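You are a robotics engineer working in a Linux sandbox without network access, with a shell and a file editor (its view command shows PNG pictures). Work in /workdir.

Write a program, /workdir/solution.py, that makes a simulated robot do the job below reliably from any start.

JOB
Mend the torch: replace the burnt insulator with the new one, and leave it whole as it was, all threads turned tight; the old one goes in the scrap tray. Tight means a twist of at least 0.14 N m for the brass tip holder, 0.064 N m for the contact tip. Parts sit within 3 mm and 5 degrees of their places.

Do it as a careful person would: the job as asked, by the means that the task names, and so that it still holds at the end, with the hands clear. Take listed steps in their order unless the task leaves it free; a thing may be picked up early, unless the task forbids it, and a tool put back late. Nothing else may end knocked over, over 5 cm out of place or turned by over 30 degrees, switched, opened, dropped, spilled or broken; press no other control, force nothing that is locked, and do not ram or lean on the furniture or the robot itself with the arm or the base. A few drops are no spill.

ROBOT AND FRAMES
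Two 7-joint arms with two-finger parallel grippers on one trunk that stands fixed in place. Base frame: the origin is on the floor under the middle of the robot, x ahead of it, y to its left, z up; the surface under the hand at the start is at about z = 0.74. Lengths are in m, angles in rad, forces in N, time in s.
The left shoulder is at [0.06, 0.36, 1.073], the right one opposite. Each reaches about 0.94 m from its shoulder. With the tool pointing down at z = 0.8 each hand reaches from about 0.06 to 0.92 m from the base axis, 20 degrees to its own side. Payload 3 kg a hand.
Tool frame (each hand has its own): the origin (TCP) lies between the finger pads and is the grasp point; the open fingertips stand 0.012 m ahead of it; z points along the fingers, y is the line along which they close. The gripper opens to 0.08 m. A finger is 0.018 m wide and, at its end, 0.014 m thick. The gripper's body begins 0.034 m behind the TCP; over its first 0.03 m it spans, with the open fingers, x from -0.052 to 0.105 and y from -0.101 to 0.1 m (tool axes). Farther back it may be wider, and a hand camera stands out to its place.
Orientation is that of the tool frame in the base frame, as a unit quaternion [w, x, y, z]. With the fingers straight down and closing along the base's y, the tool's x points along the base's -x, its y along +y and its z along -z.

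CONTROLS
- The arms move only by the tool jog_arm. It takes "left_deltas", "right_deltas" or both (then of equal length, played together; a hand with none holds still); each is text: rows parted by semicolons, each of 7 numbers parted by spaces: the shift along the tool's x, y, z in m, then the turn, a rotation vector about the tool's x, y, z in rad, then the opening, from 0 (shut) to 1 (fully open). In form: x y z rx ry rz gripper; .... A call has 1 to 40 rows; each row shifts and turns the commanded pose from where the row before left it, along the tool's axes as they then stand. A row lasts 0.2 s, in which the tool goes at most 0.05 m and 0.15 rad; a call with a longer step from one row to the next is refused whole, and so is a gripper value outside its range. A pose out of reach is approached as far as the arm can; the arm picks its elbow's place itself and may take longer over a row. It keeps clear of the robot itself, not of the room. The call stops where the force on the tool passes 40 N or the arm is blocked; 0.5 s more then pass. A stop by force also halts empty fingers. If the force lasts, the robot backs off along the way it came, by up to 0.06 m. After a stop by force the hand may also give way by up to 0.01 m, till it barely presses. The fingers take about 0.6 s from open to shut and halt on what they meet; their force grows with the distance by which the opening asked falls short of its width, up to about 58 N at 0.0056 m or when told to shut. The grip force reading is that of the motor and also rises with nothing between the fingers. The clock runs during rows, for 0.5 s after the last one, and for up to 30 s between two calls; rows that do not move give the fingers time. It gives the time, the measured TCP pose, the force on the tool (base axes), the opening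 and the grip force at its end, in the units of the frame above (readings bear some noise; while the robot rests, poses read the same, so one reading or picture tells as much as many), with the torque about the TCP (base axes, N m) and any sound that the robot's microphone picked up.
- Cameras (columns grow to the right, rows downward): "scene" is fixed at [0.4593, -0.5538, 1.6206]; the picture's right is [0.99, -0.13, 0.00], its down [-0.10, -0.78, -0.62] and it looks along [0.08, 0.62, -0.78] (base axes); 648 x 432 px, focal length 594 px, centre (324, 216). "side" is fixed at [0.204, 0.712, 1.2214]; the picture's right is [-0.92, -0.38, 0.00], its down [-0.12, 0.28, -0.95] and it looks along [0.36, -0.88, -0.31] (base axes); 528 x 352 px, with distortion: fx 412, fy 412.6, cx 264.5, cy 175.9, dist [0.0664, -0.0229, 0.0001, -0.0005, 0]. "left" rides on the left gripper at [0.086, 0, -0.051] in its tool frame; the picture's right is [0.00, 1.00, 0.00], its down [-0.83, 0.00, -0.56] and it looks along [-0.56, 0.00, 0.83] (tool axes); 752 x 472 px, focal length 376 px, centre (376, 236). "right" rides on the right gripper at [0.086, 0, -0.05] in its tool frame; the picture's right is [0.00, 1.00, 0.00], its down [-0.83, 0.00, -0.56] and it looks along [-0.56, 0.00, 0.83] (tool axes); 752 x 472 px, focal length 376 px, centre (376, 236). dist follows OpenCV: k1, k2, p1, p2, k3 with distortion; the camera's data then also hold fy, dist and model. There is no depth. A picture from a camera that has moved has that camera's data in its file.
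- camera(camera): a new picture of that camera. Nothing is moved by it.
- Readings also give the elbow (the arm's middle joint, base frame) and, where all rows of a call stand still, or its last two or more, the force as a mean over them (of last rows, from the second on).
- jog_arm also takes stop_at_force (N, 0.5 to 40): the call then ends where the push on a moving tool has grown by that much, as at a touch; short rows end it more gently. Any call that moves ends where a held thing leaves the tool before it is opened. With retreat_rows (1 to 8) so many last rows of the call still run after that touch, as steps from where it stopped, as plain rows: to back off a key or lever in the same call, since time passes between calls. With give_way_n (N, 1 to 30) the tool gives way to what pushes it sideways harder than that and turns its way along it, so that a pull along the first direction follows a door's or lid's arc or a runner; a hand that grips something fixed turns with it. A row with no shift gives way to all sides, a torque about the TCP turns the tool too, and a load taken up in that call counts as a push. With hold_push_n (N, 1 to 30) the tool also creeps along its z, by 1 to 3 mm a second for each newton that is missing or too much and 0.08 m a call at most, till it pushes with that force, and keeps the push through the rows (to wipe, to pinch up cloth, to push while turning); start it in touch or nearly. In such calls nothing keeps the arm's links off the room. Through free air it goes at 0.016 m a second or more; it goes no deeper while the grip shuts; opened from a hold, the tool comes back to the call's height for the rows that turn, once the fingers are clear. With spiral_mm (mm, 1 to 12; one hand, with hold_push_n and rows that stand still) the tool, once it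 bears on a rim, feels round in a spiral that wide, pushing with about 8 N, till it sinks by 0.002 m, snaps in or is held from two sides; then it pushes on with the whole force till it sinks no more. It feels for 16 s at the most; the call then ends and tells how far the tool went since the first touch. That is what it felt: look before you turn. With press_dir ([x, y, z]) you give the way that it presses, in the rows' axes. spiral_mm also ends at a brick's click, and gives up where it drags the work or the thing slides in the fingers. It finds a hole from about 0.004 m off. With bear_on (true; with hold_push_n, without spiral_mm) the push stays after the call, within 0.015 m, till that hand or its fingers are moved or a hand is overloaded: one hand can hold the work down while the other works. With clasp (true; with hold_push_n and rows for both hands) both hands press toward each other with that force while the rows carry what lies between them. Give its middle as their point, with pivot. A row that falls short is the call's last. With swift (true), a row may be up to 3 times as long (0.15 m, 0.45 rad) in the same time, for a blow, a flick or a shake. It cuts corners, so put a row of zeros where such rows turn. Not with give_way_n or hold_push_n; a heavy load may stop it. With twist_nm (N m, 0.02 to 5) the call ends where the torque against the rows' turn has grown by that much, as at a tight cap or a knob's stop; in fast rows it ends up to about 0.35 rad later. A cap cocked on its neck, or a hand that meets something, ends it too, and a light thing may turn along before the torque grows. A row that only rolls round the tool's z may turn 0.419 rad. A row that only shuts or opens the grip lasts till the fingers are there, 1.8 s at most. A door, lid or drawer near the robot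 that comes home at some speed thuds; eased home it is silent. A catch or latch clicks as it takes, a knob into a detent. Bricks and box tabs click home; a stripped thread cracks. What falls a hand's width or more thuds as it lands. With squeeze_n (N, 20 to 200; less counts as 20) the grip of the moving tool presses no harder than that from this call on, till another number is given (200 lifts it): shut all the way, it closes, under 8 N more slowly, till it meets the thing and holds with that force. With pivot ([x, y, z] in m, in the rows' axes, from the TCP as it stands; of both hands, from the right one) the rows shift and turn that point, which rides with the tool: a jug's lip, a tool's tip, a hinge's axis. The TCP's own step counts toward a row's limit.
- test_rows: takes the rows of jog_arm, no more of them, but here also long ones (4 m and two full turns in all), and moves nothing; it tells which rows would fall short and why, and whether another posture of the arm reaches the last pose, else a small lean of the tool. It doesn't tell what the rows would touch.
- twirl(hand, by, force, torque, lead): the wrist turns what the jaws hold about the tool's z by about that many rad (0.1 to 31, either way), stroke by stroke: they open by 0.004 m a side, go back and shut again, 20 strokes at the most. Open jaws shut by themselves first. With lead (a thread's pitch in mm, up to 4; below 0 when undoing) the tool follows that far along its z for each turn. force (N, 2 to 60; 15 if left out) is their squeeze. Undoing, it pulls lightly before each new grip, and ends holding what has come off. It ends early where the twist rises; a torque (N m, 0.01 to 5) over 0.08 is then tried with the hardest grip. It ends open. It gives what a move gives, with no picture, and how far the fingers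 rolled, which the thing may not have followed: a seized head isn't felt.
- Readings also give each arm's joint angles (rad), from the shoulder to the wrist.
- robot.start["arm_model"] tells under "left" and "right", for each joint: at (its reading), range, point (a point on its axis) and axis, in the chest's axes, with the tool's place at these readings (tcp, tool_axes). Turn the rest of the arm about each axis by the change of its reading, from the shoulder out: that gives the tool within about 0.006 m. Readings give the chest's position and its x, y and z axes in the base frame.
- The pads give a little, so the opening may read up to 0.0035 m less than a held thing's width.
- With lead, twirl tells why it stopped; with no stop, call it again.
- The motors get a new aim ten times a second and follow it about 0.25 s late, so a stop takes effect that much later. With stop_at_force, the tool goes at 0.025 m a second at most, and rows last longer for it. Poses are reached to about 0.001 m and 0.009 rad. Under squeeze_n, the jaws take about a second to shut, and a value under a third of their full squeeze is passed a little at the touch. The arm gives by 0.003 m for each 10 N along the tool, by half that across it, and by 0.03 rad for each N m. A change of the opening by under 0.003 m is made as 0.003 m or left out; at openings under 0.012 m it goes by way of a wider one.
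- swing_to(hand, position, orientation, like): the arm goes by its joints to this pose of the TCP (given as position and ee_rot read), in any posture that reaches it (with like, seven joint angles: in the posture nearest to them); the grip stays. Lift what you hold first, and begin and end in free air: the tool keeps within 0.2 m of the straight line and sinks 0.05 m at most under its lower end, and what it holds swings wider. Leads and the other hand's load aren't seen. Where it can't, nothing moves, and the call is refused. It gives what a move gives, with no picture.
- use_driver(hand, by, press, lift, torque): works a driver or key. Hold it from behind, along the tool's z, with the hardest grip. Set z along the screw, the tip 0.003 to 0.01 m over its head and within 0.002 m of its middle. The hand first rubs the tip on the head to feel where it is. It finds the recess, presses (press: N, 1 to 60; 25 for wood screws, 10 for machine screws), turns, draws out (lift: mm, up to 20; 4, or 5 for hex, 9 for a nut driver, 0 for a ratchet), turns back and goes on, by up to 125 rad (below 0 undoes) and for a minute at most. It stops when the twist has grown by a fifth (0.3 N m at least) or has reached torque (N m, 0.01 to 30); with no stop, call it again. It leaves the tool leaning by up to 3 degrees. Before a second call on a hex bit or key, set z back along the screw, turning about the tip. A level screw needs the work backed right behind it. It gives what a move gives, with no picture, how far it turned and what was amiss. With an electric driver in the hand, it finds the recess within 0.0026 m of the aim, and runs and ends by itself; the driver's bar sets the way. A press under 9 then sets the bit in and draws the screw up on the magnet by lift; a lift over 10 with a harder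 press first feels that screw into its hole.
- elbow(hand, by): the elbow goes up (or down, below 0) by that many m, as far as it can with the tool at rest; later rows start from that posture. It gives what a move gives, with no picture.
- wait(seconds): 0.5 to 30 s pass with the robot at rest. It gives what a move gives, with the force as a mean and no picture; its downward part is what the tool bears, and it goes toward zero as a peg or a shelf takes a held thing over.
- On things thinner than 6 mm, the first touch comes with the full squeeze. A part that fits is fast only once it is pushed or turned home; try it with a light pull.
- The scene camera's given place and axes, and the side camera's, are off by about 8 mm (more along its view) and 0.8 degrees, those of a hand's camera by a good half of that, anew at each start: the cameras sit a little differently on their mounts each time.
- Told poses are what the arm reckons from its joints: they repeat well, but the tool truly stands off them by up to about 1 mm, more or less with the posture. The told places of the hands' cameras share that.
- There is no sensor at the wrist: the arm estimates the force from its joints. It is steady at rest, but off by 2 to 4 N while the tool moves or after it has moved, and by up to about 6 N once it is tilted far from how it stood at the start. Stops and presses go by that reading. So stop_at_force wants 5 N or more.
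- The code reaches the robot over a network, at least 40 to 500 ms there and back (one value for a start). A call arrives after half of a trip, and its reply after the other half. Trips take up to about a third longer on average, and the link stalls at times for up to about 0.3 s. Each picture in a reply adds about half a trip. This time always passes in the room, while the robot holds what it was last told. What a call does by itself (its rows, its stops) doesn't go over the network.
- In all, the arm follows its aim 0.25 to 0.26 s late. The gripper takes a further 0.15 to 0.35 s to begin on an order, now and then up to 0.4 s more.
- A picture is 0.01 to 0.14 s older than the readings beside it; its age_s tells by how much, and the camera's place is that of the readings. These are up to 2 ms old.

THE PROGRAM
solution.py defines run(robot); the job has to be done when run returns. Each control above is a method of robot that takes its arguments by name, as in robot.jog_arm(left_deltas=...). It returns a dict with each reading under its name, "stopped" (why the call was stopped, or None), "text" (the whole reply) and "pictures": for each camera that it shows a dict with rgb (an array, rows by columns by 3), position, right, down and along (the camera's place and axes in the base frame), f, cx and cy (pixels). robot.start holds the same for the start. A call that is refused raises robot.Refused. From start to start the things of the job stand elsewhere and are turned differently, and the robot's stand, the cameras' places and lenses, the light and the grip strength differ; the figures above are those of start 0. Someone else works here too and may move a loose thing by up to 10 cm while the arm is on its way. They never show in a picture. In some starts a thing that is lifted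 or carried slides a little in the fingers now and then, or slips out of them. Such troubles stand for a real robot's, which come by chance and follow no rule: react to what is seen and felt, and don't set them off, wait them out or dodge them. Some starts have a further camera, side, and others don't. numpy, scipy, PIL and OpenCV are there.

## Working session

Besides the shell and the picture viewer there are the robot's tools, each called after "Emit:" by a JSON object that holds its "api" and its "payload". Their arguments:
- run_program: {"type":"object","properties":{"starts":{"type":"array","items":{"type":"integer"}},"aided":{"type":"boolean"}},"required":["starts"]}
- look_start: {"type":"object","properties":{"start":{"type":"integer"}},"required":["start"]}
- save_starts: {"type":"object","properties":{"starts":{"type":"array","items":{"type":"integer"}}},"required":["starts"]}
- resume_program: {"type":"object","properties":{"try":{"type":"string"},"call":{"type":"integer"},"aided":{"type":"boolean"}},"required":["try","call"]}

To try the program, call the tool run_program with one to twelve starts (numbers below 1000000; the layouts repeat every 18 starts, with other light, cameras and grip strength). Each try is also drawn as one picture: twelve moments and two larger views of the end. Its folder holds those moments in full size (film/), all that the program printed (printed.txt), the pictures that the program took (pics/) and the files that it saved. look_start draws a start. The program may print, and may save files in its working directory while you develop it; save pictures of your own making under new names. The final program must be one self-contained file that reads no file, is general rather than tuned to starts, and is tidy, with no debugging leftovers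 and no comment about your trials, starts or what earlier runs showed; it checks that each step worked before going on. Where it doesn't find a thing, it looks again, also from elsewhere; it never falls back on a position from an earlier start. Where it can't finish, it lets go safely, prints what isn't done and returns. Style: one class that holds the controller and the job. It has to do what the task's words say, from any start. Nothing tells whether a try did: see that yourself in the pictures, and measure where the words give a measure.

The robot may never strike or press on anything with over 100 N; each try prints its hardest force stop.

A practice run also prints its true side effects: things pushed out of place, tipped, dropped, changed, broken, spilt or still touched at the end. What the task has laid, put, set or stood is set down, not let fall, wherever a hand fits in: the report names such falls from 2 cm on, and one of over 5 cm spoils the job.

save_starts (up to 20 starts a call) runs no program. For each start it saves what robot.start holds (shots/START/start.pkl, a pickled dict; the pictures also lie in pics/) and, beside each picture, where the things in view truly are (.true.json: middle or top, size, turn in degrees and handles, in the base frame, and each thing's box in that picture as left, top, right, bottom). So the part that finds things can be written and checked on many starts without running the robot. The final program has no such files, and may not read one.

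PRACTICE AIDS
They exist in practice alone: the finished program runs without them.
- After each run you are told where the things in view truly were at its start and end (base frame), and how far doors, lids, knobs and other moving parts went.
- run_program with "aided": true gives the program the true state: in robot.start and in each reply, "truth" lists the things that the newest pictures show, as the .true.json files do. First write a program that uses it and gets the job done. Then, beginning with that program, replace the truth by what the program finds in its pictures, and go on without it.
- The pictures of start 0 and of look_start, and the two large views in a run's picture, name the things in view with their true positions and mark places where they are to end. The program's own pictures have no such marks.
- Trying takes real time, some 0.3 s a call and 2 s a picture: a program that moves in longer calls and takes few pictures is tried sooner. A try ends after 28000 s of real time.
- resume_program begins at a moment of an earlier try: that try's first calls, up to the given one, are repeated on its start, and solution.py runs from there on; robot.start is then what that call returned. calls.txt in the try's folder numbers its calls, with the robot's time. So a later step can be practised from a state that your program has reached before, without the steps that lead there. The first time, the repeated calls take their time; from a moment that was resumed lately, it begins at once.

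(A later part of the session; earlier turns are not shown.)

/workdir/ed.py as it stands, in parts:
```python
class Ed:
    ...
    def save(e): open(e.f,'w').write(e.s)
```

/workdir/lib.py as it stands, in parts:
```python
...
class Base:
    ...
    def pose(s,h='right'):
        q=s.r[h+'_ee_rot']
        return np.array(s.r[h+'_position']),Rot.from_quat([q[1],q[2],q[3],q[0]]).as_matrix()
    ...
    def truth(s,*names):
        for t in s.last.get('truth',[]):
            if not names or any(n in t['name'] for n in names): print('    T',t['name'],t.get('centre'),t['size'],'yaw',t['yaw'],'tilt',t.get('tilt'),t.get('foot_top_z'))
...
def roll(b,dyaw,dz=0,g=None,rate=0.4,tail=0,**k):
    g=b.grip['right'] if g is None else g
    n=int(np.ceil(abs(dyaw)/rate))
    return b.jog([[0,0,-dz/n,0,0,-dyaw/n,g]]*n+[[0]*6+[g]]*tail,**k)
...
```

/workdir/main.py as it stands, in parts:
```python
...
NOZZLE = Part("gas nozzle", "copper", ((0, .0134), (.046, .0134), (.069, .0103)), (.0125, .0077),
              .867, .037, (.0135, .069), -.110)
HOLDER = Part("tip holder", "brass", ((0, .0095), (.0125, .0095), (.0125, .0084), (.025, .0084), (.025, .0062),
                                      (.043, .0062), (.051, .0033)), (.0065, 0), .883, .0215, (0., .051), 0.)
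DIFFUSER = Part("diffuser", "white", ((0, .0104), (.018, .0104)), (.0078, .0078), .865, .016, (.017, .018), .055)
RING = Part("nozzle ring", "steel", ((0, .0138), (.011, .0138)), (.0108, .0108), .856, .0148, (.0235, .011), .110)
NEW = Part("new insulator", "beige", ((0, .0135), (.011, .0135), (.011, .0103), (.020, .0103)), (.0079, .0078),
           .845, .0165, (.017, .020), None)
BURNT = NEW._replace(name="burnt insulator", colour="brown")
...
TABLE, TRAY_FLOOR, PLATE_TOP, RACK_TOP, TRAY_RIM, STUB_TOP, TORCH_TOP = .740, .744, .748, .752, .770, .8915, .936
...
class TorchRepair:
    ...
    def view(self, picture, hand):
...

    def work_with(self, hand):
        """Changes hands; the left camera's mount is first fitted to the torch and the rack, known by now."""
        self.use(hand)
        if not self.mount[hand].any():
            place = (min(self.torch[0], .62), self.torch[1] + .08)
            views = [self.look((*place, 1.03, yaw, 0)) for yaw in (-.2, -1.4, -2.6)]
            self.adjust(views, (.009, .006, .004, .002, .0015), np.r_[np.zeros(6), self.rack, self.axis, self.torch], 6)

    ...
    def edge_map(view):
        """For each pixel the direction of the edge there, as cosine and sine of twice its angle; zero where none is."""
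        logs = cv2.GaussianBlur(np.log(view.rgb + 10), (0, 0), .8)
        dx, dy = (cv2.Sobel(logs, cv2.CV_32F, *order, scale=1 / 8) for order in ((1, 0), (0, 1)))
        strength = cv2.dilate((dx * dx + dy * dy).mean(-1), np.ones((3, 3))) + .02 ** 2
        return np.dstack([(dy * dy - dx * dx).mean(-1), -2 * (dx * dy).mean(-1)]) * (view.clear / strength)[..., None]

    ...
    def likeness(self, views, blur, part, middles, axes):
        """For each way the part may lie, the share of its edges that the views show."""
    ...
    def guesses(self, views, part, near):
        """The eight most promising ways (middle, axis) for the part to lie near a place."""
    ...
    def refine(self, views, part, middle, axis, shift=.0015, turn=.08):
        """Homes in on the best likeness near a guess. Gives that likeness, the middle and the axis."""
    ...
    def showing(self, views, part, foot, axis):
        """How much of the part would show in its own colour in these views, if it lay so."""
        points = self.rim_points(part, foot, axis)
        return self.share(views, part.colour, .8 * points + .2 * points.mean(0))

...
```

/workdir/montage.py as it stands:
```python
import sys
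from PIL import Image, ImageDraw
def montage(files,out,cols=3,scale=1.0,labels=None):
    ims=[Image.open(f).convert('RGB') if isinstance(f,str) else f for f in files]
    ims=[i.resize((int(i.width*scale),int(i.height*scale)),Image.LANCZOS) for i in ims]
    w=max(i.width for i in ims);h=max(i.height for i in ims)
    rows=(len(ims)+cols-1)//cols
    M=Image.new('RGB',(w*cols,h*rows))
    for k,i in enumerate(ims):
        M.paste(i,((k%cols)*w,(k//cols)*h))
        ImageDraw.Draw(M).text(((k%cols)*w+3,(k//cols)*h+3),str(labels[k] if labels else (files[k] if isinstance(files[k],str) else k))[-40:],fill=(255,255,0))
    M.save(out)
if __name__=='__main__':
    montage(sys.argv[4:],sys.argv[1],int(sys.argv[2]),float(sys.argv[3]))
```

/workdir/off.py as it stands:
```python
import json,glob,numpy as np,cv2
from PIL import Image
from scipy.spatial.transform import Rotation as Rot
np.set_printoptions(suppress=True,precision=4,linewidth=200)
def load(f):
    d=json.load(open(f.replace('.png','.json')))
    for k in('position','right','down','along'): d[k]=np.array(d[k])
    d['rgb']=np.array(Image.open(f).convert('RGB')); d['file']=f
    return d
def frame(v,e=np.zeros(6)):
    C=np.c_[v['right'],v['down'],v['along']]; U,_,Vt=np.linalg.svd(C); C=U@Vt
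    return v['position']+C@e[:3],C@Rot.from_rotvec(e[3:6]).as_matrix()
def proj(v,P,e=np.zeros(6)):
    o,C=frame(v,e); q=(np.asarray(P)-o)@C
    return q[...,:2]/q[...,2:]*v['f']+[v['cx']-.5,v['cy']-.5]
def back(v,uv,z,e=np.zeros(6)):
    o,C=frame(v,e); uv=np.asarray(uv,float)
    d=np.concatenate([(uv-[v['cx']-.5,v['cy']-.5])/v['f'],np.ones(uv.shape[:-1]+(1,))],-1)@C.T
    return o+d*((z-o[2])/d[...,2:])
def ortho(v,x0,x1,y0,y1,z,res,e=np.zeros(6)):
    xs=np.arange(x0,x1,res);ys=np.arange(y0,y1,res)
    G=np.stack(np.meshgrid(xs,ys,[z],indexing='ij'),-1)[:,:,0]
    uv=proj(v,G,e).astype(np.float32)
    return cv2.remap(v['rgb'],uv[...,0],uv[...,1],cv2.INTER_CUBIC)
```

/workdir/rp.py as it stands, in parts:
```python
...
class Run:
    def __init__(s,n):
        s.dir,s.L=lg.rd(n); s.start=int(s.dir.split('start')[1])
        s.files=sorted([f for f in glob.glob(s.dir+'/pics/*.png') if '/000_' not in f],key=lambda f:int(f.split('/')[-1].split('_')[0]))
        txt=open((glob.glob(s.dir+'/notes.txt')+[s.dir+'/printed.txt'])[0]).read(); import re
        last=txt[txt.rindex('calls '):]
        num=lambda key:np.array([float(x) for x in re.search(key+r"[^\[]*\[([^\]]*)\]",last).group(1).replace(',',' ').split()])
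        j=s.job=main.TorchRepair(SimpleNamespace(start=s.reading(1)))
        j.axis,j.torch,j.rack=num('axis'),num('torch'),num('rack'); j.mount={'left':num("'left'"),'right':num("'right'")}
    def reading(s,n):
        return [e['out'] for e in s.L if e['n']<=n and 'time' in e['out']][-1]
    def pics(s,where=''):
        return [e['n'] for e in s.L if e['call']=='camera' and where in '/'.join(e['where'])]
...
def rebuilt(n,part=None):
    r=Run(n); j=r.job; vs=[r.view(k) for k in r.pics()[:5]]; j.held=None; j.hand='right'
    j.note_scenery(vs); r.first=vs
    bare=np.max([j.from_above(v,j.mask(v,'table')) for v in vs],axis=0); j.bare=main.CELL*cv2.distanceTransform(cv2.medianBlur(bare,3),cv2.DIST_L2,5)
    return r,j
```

View /workdir/runs/036_start74/film.png

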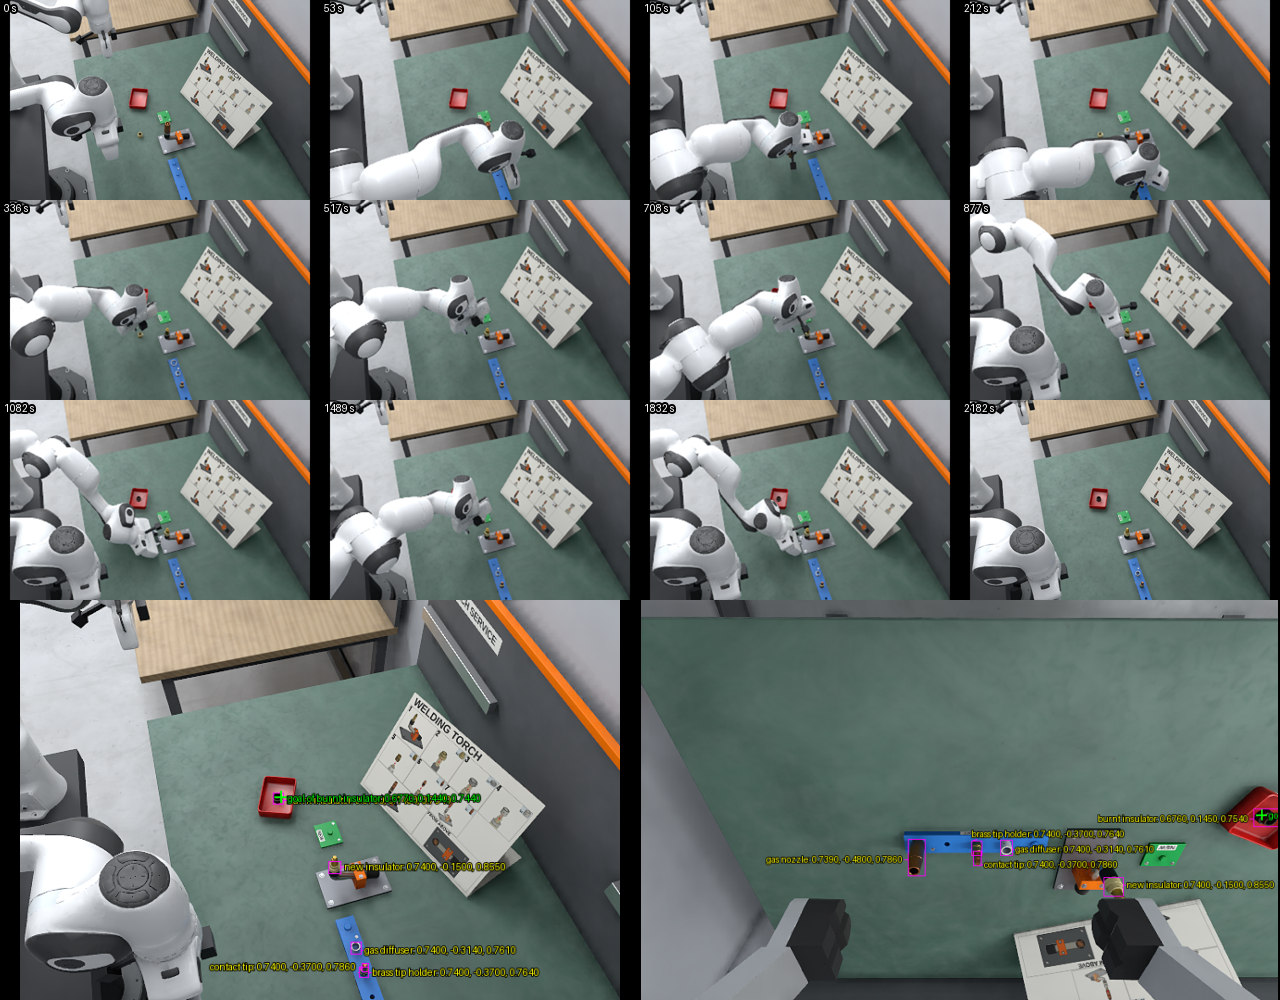

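```bash
cd /workdir; ls runs/036_start74; ls runs/036_start74/pics/*.png | wc -l; sed -n 195,260p runs/036_start74/calls.txt | tr '\n' ';'
```

```text
calls.txt
film
film.png
pics
printed.txt
solution.py
127
195 401.5 s jog_arm;196 403.7 s jog_arm;197 405.2 s jog_arm;198 407.4 s jog_arm;199 408.8 s jog_arm;200 410.7 s jog_arm;201 411.9 s jog_arm;202 414.3 s jog_arm;203 416.0 s jog_arm;204 419.0 s wait;205 420.5 s jog_arm;206 423.1 s jog_arm;207 424.2 s jog_arm;208 425.6 s jog_arm;209 426.8 s swing_to;210 428.4 s jog_arm;211 429.6 s jog_arm;212 431.2 s jog_arm;213 438.9 s jog_arm;214 441.3 s jog_arm;215 445.1 s jog_arm;216 446.4 s swing_to;217 448.3 s jog_arm;218 448.8 s camera;219 451.5 s jog_arm;220 452.7 s swing_to;221 453.1 s camera;222 457.7 s jog_arm;223 459.8 s swing_to;224 460.2 s camera;225 463.2 s jog_arm;226 464.5 s swing_to;227 465.0 s camera;228 470.1 s jog_arm;229 471.3 s swing_to;230 471.8 s camera;231 477.9 s jog_arm;232 478.3 s camera;233 482.1 s jog_arm;234 482.6 s camera;235 486.7 s jog_arm;236 490.3 s jog_arm;237 490.7 s camera;238 494.2 s jog_arm;239 494.6 s camera;240 500.6 s jog_arm;241 502.1 s jog_arm;242 503.7 s jog_arm;243 506.7 s jog_arm;244 508.2 s jog_arm;245 509.8 s jog_arm;246 511.9 s jog_arm;247 514.9 s jog_arm;248 516.9 s jog_arm;249 517.4 s camera;250 520.4 s jog_arm;251 520.9 s camera;252 526.9 s jog_arm;253 528.1 s jog_arm;254 529.4 s jog_arm;255 531.0 s jog_arm;256 534.0 s jog_arm;257 535.7 s jog_arm;258 537.7 s jog_arm;259 539.7 s jog_arm;260 541.3 s jog_arm;
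```

```bash
cd /workdir; cat main.py dev.py > solution.py; python3 - <<'E'
from PIL import Image
import glob,json,numpy as np
fs=sorted([f for f in glob.glob('runs/036_start74/pics/*.png') if '/000_' not in f],key=lambda f:int(f.split('/')[-1].split('_')[0]))
print([f.split('/')[-1][:-4] for f in fs[19:45]])
sel=fs[24:40]
W=Image.new('RGB',(376*4,236*4))
for i,f in enumerate(sel): W.paste(Image.open(f).resize((376,236)),(376*(i%4),236*(i//4)))
W.save('tmp/a.png')
E
```

```text
['259_right', '262_right', '265_right', '269_right', '272_right', '274_right', '276_right', '280_right', '282_right', '293_right', '295_right', '309_right', '311_right', '314_right', '317_right', '320_right', '324_right', '327_right', '329_right', '331_right', '334_right', '336_right', '351_right', '353_right', '367_right', '371_right']
```

View /workdir/tmp/a.png

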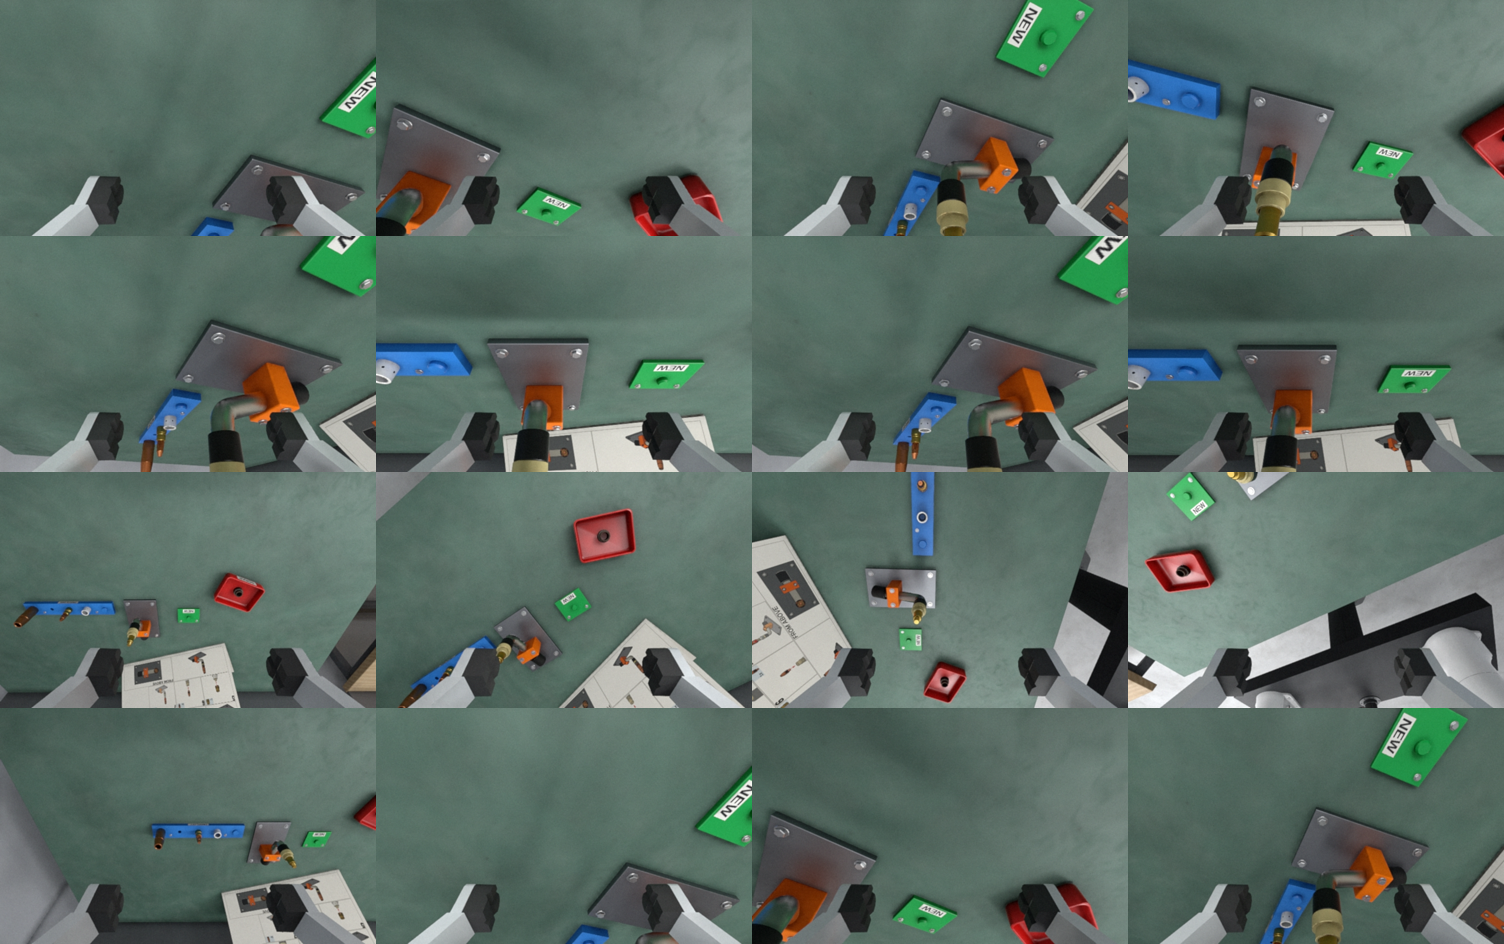

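Emit:
{"api": "run_program", "payload": {"starts": [74], "aided": true}}

```text
start 74: the program ran to its end; ended at 836 s after 379 calls; force stops 0; side effects: none; picture: runs/037_start74/film.png
truly, at the start (base frame, m): new insulator middle [0.629, -0.068, 0.75], turned -157.0 degrees; steel nozzle ring middle [0.74, -0.15, 0.861], turned -90.0 degrees; contact tip middle [0.74, -0.15, 0.917], turned -90.0 degrees; gas nozzle middle [0.74, -0.15, 0.902], turned -90.0 degrees; burnt insulator middle [0.74, -0.15, 0.855], turned -90.0 degrees; torch scrap top [0.677, 0.144, 0.744], turned -112.0 degrees; scrap tray middle [0.677, 0.144, 0.755], turned -112.0 degrees
truly, at the end (base frame, m): new insulator middle [0.74, -0.15, 0.855], turned -151.0 degrees; steel nozzle ring middle [0.74, -0.15, 0.861], turned -94.0 degrees; contact tip middle [0.74, -0.15, 0.917], turned -26.0 degrees; gas nozzle middle [0.74, -0.15, 0.901], turned -90.0 degrees; burnt insulator middle [0.677, 0.145, 0.754], turned -24.0 degrees; torch scrap top [0.677, 0.145, 0.744], turned -112.0 degrees
The torch is mended and the burnt insulator is in the scrap tray.
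calls 379 time 836.2 cpu 27
```

```bash
cd /workdir; cat > solution.py <<'E'
import numpy as np
def run(robot):
    r=robot.start
    for k in range(3):
        print(r['time'],r['right_position'],r['right_finger_gap'],r['text'][:300].replace('\n',' | ') if k==0 else '',[(t['centre'],t.get('tilt')) for t in r['truth'] if 'ring' in t['name']])
        r=robot.wait(seconds=.5)
E
cat > t31.py <<'E'
from rp import *
from main import *
from off import load
from scipy.spatial.transform import Rotation as Rot
import glob
r,j=rebuilt('37.74'); j.stem=STUB_TOP
fs=sorted([f for f in glob.glob('runs/036_start74/pics/*.png') if '/000_' not in f],key=lambda f:int(f.split('/')[-1].split('_')[0]))
def mk(f):
    p=load(f); h='left' if 'left' in f else 'right'
    C=np.column_stack([p[k] for k in ('right','down','along')]); Ct=np.array([[0,1,0],[-.83,0,-.56],[-.56,0,.83]]).T
    T=Rot.from_matrix(C@Ct.T); pos=np.array(p['position'])-T.apply([.086,0,-.0505])
    j.reading=dict(j.reading); j.reading[h+'_position']=pos; j.reading[h+'_ee_rot']=np.roll(T.as_quat(),1); j.reading[h+'_finger_gap']=.08; j.hand=h
    v=j.view(p,h); v.f=f.split('/')[-1]; return v
if __name__=='__main__':
  for f in fs[16:44]:
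    v=mk(f); print(v.f,v.pose,v.origin+v.axes[:,2]*.16)
E
python3 t31.py
```

```text
Traceback (most recent call last):
  File "/workdir/t31.py", line 6, in <module>
    r,j=rebuilt('37.74'); j.stem=STUB_TOP
        ~~~~~~~^^^^^^^^^
  File "/workdir/rp.py", line 39, in rebuilt
    r=Run(n); j=r.job; vs=[r.view(k) for k in r.pics()[:5]]; j.held=None; j.hand='right'
  File "/workdir/rp.py", line 16, in __init__
    j=s.job=main.TorchRepair(SimpleNamespace(start=s.reading(1)))
            ~~~~~~~~~~~~~~~~^^^^^^^^^^^^^^^^^^^^^^^^^^^^^^^^^^^^^
  File "/workdir/main.py", line 74, in __init__
    self.troubles = (RuntimeError, ValueError, robot.Refused)
                                               ^^^^^^^^^^^^^
AttributeError: 'types.SimpleNamespace' object has no attribute 'Refused'
```

Emit:
{"api": "resume_program", "payload": {"try": "036_start74", "call": 203, "aided": true}}

```text
start 74: the program ran to its end; ended at 421 s after 3 calls; force stops 0; side effects: none; picture: runs/038_start74/film.png
truly, at the start (base frame, m): new insulator middle [0.629, -0.068, 0.75], turned -157.0 degrees; steel nozzle ring middle [0.74, -0.15, 0.861], turned -90.0 degrees; contact tip middle [0.74, -0.15, 0.917], turned -90.0 degrees; gas nozzle middle [0.74, -0.15, 0.902], turned -90.0 degrees; burnt insulator middle [0.74, -0.15, 0.855], turned -90.0 degrees; torch scrap top [0.677, 0.144, 0.744], turned -112.0 degrees; scrap tray middle [0.677, 0.144, 0.755], turned -112.0 degrees
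truly, at the end (base frame, m): new insulator middle [0.74, -0.15, 0.855], turned -162.0 degrees; steel nozzle ring middle [0.166, -0.052, 0.051], turned 125.0 degrees; gas diffuser middle [0.74, -0.314, 0.761], turned -124.0 degrees; brass tip holder middle [0.74, -0.37, 0.764], turned -47.0 degrees; contact tip middle [0.74, -0.37, 0.786], turned -47.0 degrees; gas nozzle middle [0.739, -0.48, 0.786], turned -136.0 degrees; burnt insulator middle [0.676, 0.145, 0.754], turned -22.0 degrees; torch scrap top [0.677, 0.144, 0.744], turned -112.0 degrees; scrap tray middle [0.677, 0.144, 0.755], turned -112.0 degrees; leaflet middle [1.066, -0.038, 0.873], turned -72.0 degrees
416.0 [0.7307, -0.1553, 0.9392] 0.0 time: 416.0 | left_position: [0.4198, 0.4, 1.15] | left_ee_rot: [0.0, 0.0, 1.0, 0.0] | left_wrist_force: [0.4, -0.2, -0.4] | left_moment: [-0.15, -0.12, -0.02] | left_finger_gap: 0.0799 | left_grip_force: 0.0 | left_joint angles: [-0.129, -0.627, 0.016, 2.461, 0.009, 1.306, -0.119] | left_elbow: [-0.057, 0.343, 1.3 [([0.429, -0.174, 0.754], 90)]
417.5 [0.7304, -0.1553, 0.939] 0.0  [([0.251, -0.291, 0.33], 112)]
418.9 [0.7303, -0.1553, 0.939] 0.0  [([0.166, -0.052, 0.051], 0)]
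```

```bash
cd /workdir; sed -i 's/main.TorchRepair(SimpleNamespace(start=s.reading(1)))/main.TorchRepair(SimpleNamespace(start=s.reading(1),Refused=KeyError))/' rp.py; python3 t31.py | cut -c1-110
```

```text
198_right.png [0.6753 0.145  0.7941 2.5979 0.1442] [0.6825 0.1408 0.7123]
204_right.png [ 0.6261 -0.0664  0.8328 -1.2017 -0.0001] [ 0.6272 -0.0697  0.7507]
206_right.png [ 0.625  -0.0718  0.8324  0.5968 -0.0038] [ 0.6282 -0.0698  0.7503]
259_right.png [ 0.4496 -0.      1.1509 -0.0012  0.002 ] [0.4529 0.0001 1.0688]
262_right.png [ 0.6797  0.0402  1.1009 -0.5985  0.2941] [0.6629 0.0518 1.0213]
265_right.png [ 0.6996 -0.2493  1.101   1.5973  0.197 ] [ 0.6994 -0.262   1.0198]
269_right.png [ 0.6199 -0.2     1.1014  2.5981 -0.0082] [ 0.6164 -0.1979  1.0193]
272_right.png [ 0.4998 -0.3999  1.1509  0.0028 -0.0024] [ 0.5035 -0.4002  1.0688]
274_right.png [ 0.626  -0.0663  0.8372 -1.2008 -0.0005] [ 0.6272 -0.0696  0.7551]
276_right.png [ 0.6248 -0.0717  0.8373  0.5967 -0.0044] [ 0.6281 -0.0696  0.7552]
280_right.png [ 0.7059 -0.0835  0.887  -1.1962 -0.0015] [ 0.7071 -0.0869  0.8049]
282_right.png [ 0.6841 -0.1288  0.8874  0.3025 -0.0003] [ 0.6873 -0.1273  0.8053]
293_right.png [ 0.6896 -0.0946  0.8455 -1.1998 -0.3038] [ 0.6996 -0.1206  0.7682]
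295_right.png [ 0.6715 -0.1206  0.8457 -0.0017 -0.3042] [ 0.6994 -0.1209  0.7684]
309_right.png [ 0.6833 -0.0917  0.8422 -1.1995 -0.3042] [ 0.6931 -0.1178  0.7649]
311_right.png [ 0.6658 -0.1174  0.8425  0.0019 -0.3023] [ 0.6936 -0.1174  0.7651]
314_right.png [ 0.4494  0.0007  1.151  -0.0025 -0.0028] [0.4532 0.0008 1.0689]
317_right.png [ 0.6795  0.0402  1.1009 -0.6001  0.3009] [0.6622 0.0521 1.0214]
320_right.png [ 0.6994 -0.2496  1.1007  1.599   0.2009] [ 0.6994 -0.2626  1.0195]
324_right.png [ 0.6195 -0.1999  1.1015  2.5992 -0.0043] [ 0.6162 -0.1979  1.0194]
327_right.png [ 0.4998 -0.3997  1.151   0.0019 -0.0033] [ 0.5035 -0.3994  1.0689]
329_right.png [ 0.6263 -0.0663  0.8376 -1.1948 -0.0032] [ 0.6275 -0.0699  0.7555]
331_right.png [ 0.6251 -0.0721  0.8379  0.5995 -0.0003] [ 0.6281 -0.0702  0.7558]
334_right.png [ 0.7057 -0.0806  0.8875 -1.1997 -0.0045] [ 0.7069 -0.0843  0.8054]
336_right.png [ 0.6836 -0.1266  0.8875  0.3007 -0.0047] [ 0.6873 -0.1256  0.8054]
351_right.png [ 0.689  -0.0947  0.8475 -1.1967 -0.3009] [ 0.699  -0.1205  0.77  ]
353_right.png [ 0.6709 -0.1205  0.847  -0.0024 -0.3049] [ 0.6989 -0.1209  0.7697]
367_right.png [ 0.6871 -0.1204  0.8603  2.9985 -0.0017] [ 0.6835 -0.1198  0.7782]
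```

```bash
cd /workdir; nproc; cat > t32.py <<'E'
from rp import *
from main import *
import sys,pickle,os
from multiprocessing import Pool
def fit(j,views,part,near):
    for view in views:
        edges=j.edge_map(view); view.edges=[cv2.GaussianBlur(edges,(0,0),1.5),cv2.GaussianBlur(edges,(0,0),.7),edges]
    fits=[j.refine(views,part,*g) for g in j.guesses(views,part,near)]
    L,m,a=max(fits,key=lambda f:f[0]); half=part.rims[-1][0]/2
    return dict(L=L,each=[float(j.likeness([v],2,part,m[None],a[None])[0]) for v in views],share=j.showing(views,part,m-half*a,a),m=m,a=a,part=part.name)
def near_of(views):
    A=np.zeros((3,3));b=np.zeros(3)
    for v in views:
        d=v.axes[:,2];P=np.eye(3)-np.outer(d,d);A+=P;b+=P@v.origin
    return np.linalg.solve(A,b)
ALL={p.name:p for p in (NOZZLE,HOLDER,DIFFUSER,RING,NEW,BURNT)}
def one(n):
    cv2.setNumThreads(1)
    try: r,j=rebuilt(n)
    except Exception as e: return []
    j.stem=STUB_TOP; out=[]
    ks=[k for k in r.pics() if r.L[k-1]['where'][-2:]==['look','call'] and r.L[k-1]['where'][-3]=='locate' or 'locate' in r.L[k-1]['where'] and not {'overviews','work_with'}&set(r.L[k-1]['where'])]
    notes=open(r.dir+'/notes.txt').read()
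    import re
    for a,b in zip(ks[::2],ks[1::2]):
        m=re.search(r'\[%d\] match (.*?) near'%b,notes)
        if not m: continue
        part=ALL[m.group(1)]; vs=[r.view(a),r.view(b)]; near=near_of(vs)
        tr=[t for v in vs for t in v.truth.values() if 'centre' in t and lg.N[part.name][0] in t['name']]
        f=fit(j,vs,part,near); f['run']=n; f['k']=b
        f['err']=np.linalg.norm(np.array(tr[0]['centre'])-f['m']) if tr else 9
        out.append(f)
    return out
if __name__=='__main__':
    ns=['%d.%s'%(int(d[5:8]),d.split('start')[1]) for R in (20,21,26,32,33,35) for d in sorted(glob.glob('runs/%03d_*'%R))]
    with Pool(4) as p: res=sum(p.map(one,ns,chunksize=1),[])
    pickle.dump(res,open('t32.pkl','wb'))
E
cat > t33.py <<'E'
from t31 import *
from t32 import fit,near_of
F={int(f.split('/')[-1].split('_')[0]):f for f in fs}
ks=sorted(F); vs={k:mk(F[k]) for k in ks if k>270}
close=[k for k in vs if vs[k].pose[2]<.99]
i=0
while i<len(close)-1:
    a,b=close[i:i+2]
    if b-a>5: i+=1; continue
    i+=2; n=near_of([vs[a],vs[b]]); f=fit(j,[vs[a],vs[b]],RING,n)
    print(a,b,n,'L %.2f'%f['L'],np.round(f['each'],2),'share %.2f'%f['share'],f['m'],f['a'])
    if i>30: break
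E
OMP_NUM_THREADS=1 timeout 550 python3 t33.py & OMP_NUM_THREADS=1 timeout 570 python3 t32.py; wait
```

```text
2
274 276 [ 0.6275 -0.0696  0.7554] L 0.06 [0.05 0.06] share 0.00 [ 0.6365 -0.0879  0.7503] [-0.8227  0.3357 -0.4588]
280 282 [ 0.7189 -0.1173  0.7566] L 0.39 [0.51 0.28] share 0.31 [ 0.6996 -0.1215  0.7686] [0.9758 0.0071 0.2184]
293 295 [ 0.6997 -0.1208  0.7681] L 0.36 [0.39 0.33] share 0.35 [ 0.6937 -0.1181  0.765 ] [-0.8548 -0.0353 -0.5178]
309 311 [ 0.693  -0.1174  0.7654] L 0.36 [0.53 0.19] share 0.63 [ 0.7111 -0.1146  0.7493] [ 0.8923 -0.0059  0.4514]
329 331 [ 0.6279 -0.07    0.7555] L 0.05 [0.07 0.03] share 0.00 [ 0.6421 -0.0986  0.7593] [-0.6507  0.389  -0.6522]
334 336 [ 0.7192 -0.1157  0.7561] L 0.39 [0.53 0.27] share 0.38 [ 0.6986 -0.1219  0.7726] [-0.9758 -0.004  -0.2186]
351 353 [ 0.6991 -0.1209  0.7696] L 0.34 [0.41 0.26] share 0.30 [ 0.6936 -0.1184  0.7649] [-0.8617 -0.0441 -0.5055]
367 371 [ 0.6835 -0.1194  0.7786] L 0.36 [0.57 0.16] share 0.50 [ 0.7118 -0.1287  0.7688] [-0.9359  0.0025  0.3521]
384 388 [ 0.7108 -0.1284  0.7698] L 0.29 [0.06 0.51] share 0.61 [ 0.7103 -0.116   0.7511] [-0.9094  0.0052 -0.4159]
406 408 [ 0.6271 -0.0697  0.756 ] L 0.05 [0.07 0.03] share 0.00 [ 0.6073 -0.0959  0.7632] [-0.9059 -0.4087  0.1107]
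411 413 [ 0.7191 -0.1152  0.7566] L 0.40 [0.56 0.24] share 0.95 [ 0.7143 -0.1156  0.7512] [ 0.9842 -0.0036  0.1772]
427 430 [ 0.7132 -0.1148  0.7561] L 0.44 [0.53 0.36] share 0.69 [ 0.7119 -0.1158  0.7497] [ 0.9315 -0.0158  0.3633]
447 450 [ 0.7113 -0.1139  0.7566] L 0.47 [0.55 0.4 ] share 0.72 [ 0.711  -0.1145  0.7516] [ 0.9278 -0.0119  0.3728]
471 474 [ 0.71   -0.1136  0.7562] L 0.47 [0.51 0.43] share 0.68 [ 0.7113 -0.1146  0.7505] [ 0.926  -0.0106  0.3775]
488 491 [ 0.7104 -0.114   0.7558] L 0.46 [0.51 0.42] share 0.67 [ 0.7113 -0.1146  0.7511] [-0.9224  0.0187 -0.3857]
505 508 [ 0.7106 -0.1143  0.7557] L 0.48 [0.53 0.43] share 0.68 [ 0.7108 -0.1144  0.7516] [ 0.9262 -0.0112  0.3767]
```

```bash
cd /workdir; ls t32.pkl 2>&1; sed -i 's/Pool(4)/Pool(2)/' t32.py; OMP_NUM_THREADS=1 OPENBLAS_NUM_THREADS=1 python3 t32.py; python3 - <<'E'
import pickle,numpy as np
R=pickle.load(open('t32.pkl','rb'))
for p in sorted({r['part'] for r in R}):
    good=[r for r in R if r['part']==p and r['err']<.004]; bad=[r for r in R if r['part']==p and r['err']>=.004]
    print(p,len(good),'L low',np.round(sorted(r['L'] for r in good)[:8],2),'min each',np.round(sorted(min(r['each']) for r in good)[:8],2),'median %.2f'%np.median([r['L'] for r in good]))
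    print('   bad',len(bad),[(round(r['L'],2),round(min(r['each']),2),round(r['share'],2),round(r['err'],3)) for r in sorted(bad,key=lambda r:-r['L'])[:6]])
E
```

```text
ls: cannot access 't32.pkl': No such file or directory
Still running in the background as job /tmp/bash_jobs.1000/13e84eaf2cca (pid 9224).
```

```bash
cd /workdir; ls; cat /tmp/bash_jobs.1000/13e84eaf2cca/stdout | tail -60; cat /tmp/bash_jobs.1000/13e84eaf2cca/rc; diff main.py old/main_v7.py && echo same; cp main.py solution.py
```

```text
dev.py
ds.py
e1.py
e2.py
e3.py
e4.py
e5.py
e6.py
ed.py
exp_drop.py
exp_reach.py
exp_slip.py
exp_slip2.py
exp_stick.py
exp_tilt.py
fk.py
last.sh
lg.py
lib.py
main.py
mk.sh
montage.py
o1.txt
o2.py
o3.py
o4.py
o5.py
off.py
old
pics
rp.py
runs
rw1.py
rw2.py
rw3.py
rw4.py
rw5.py
rw6.py
shots
slides.py
sm.py
solution.py
start0
t1.py
t10.py
t11.py
t12.py
t13.py
t14.py
t15.py
t16.py
t17.py
t18.pkl
t18.py
t19.py
t2.py
t20.py
t21.py
t22.py
t23.py
t24.py
t25.py
t26.py
t27.py
t28.py
t29.py
t3.py
t30.py
t31.py
t32.py
t33.py
t4.py
t5.py
t6.py
t7.py
t8.py
t9.py
tmp
ls: cannot access 't32.pkl': No such file or directory
samecat: /tmp/bash_jobs.1000/13e84eaf2cca/rc: No such file or directory
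```

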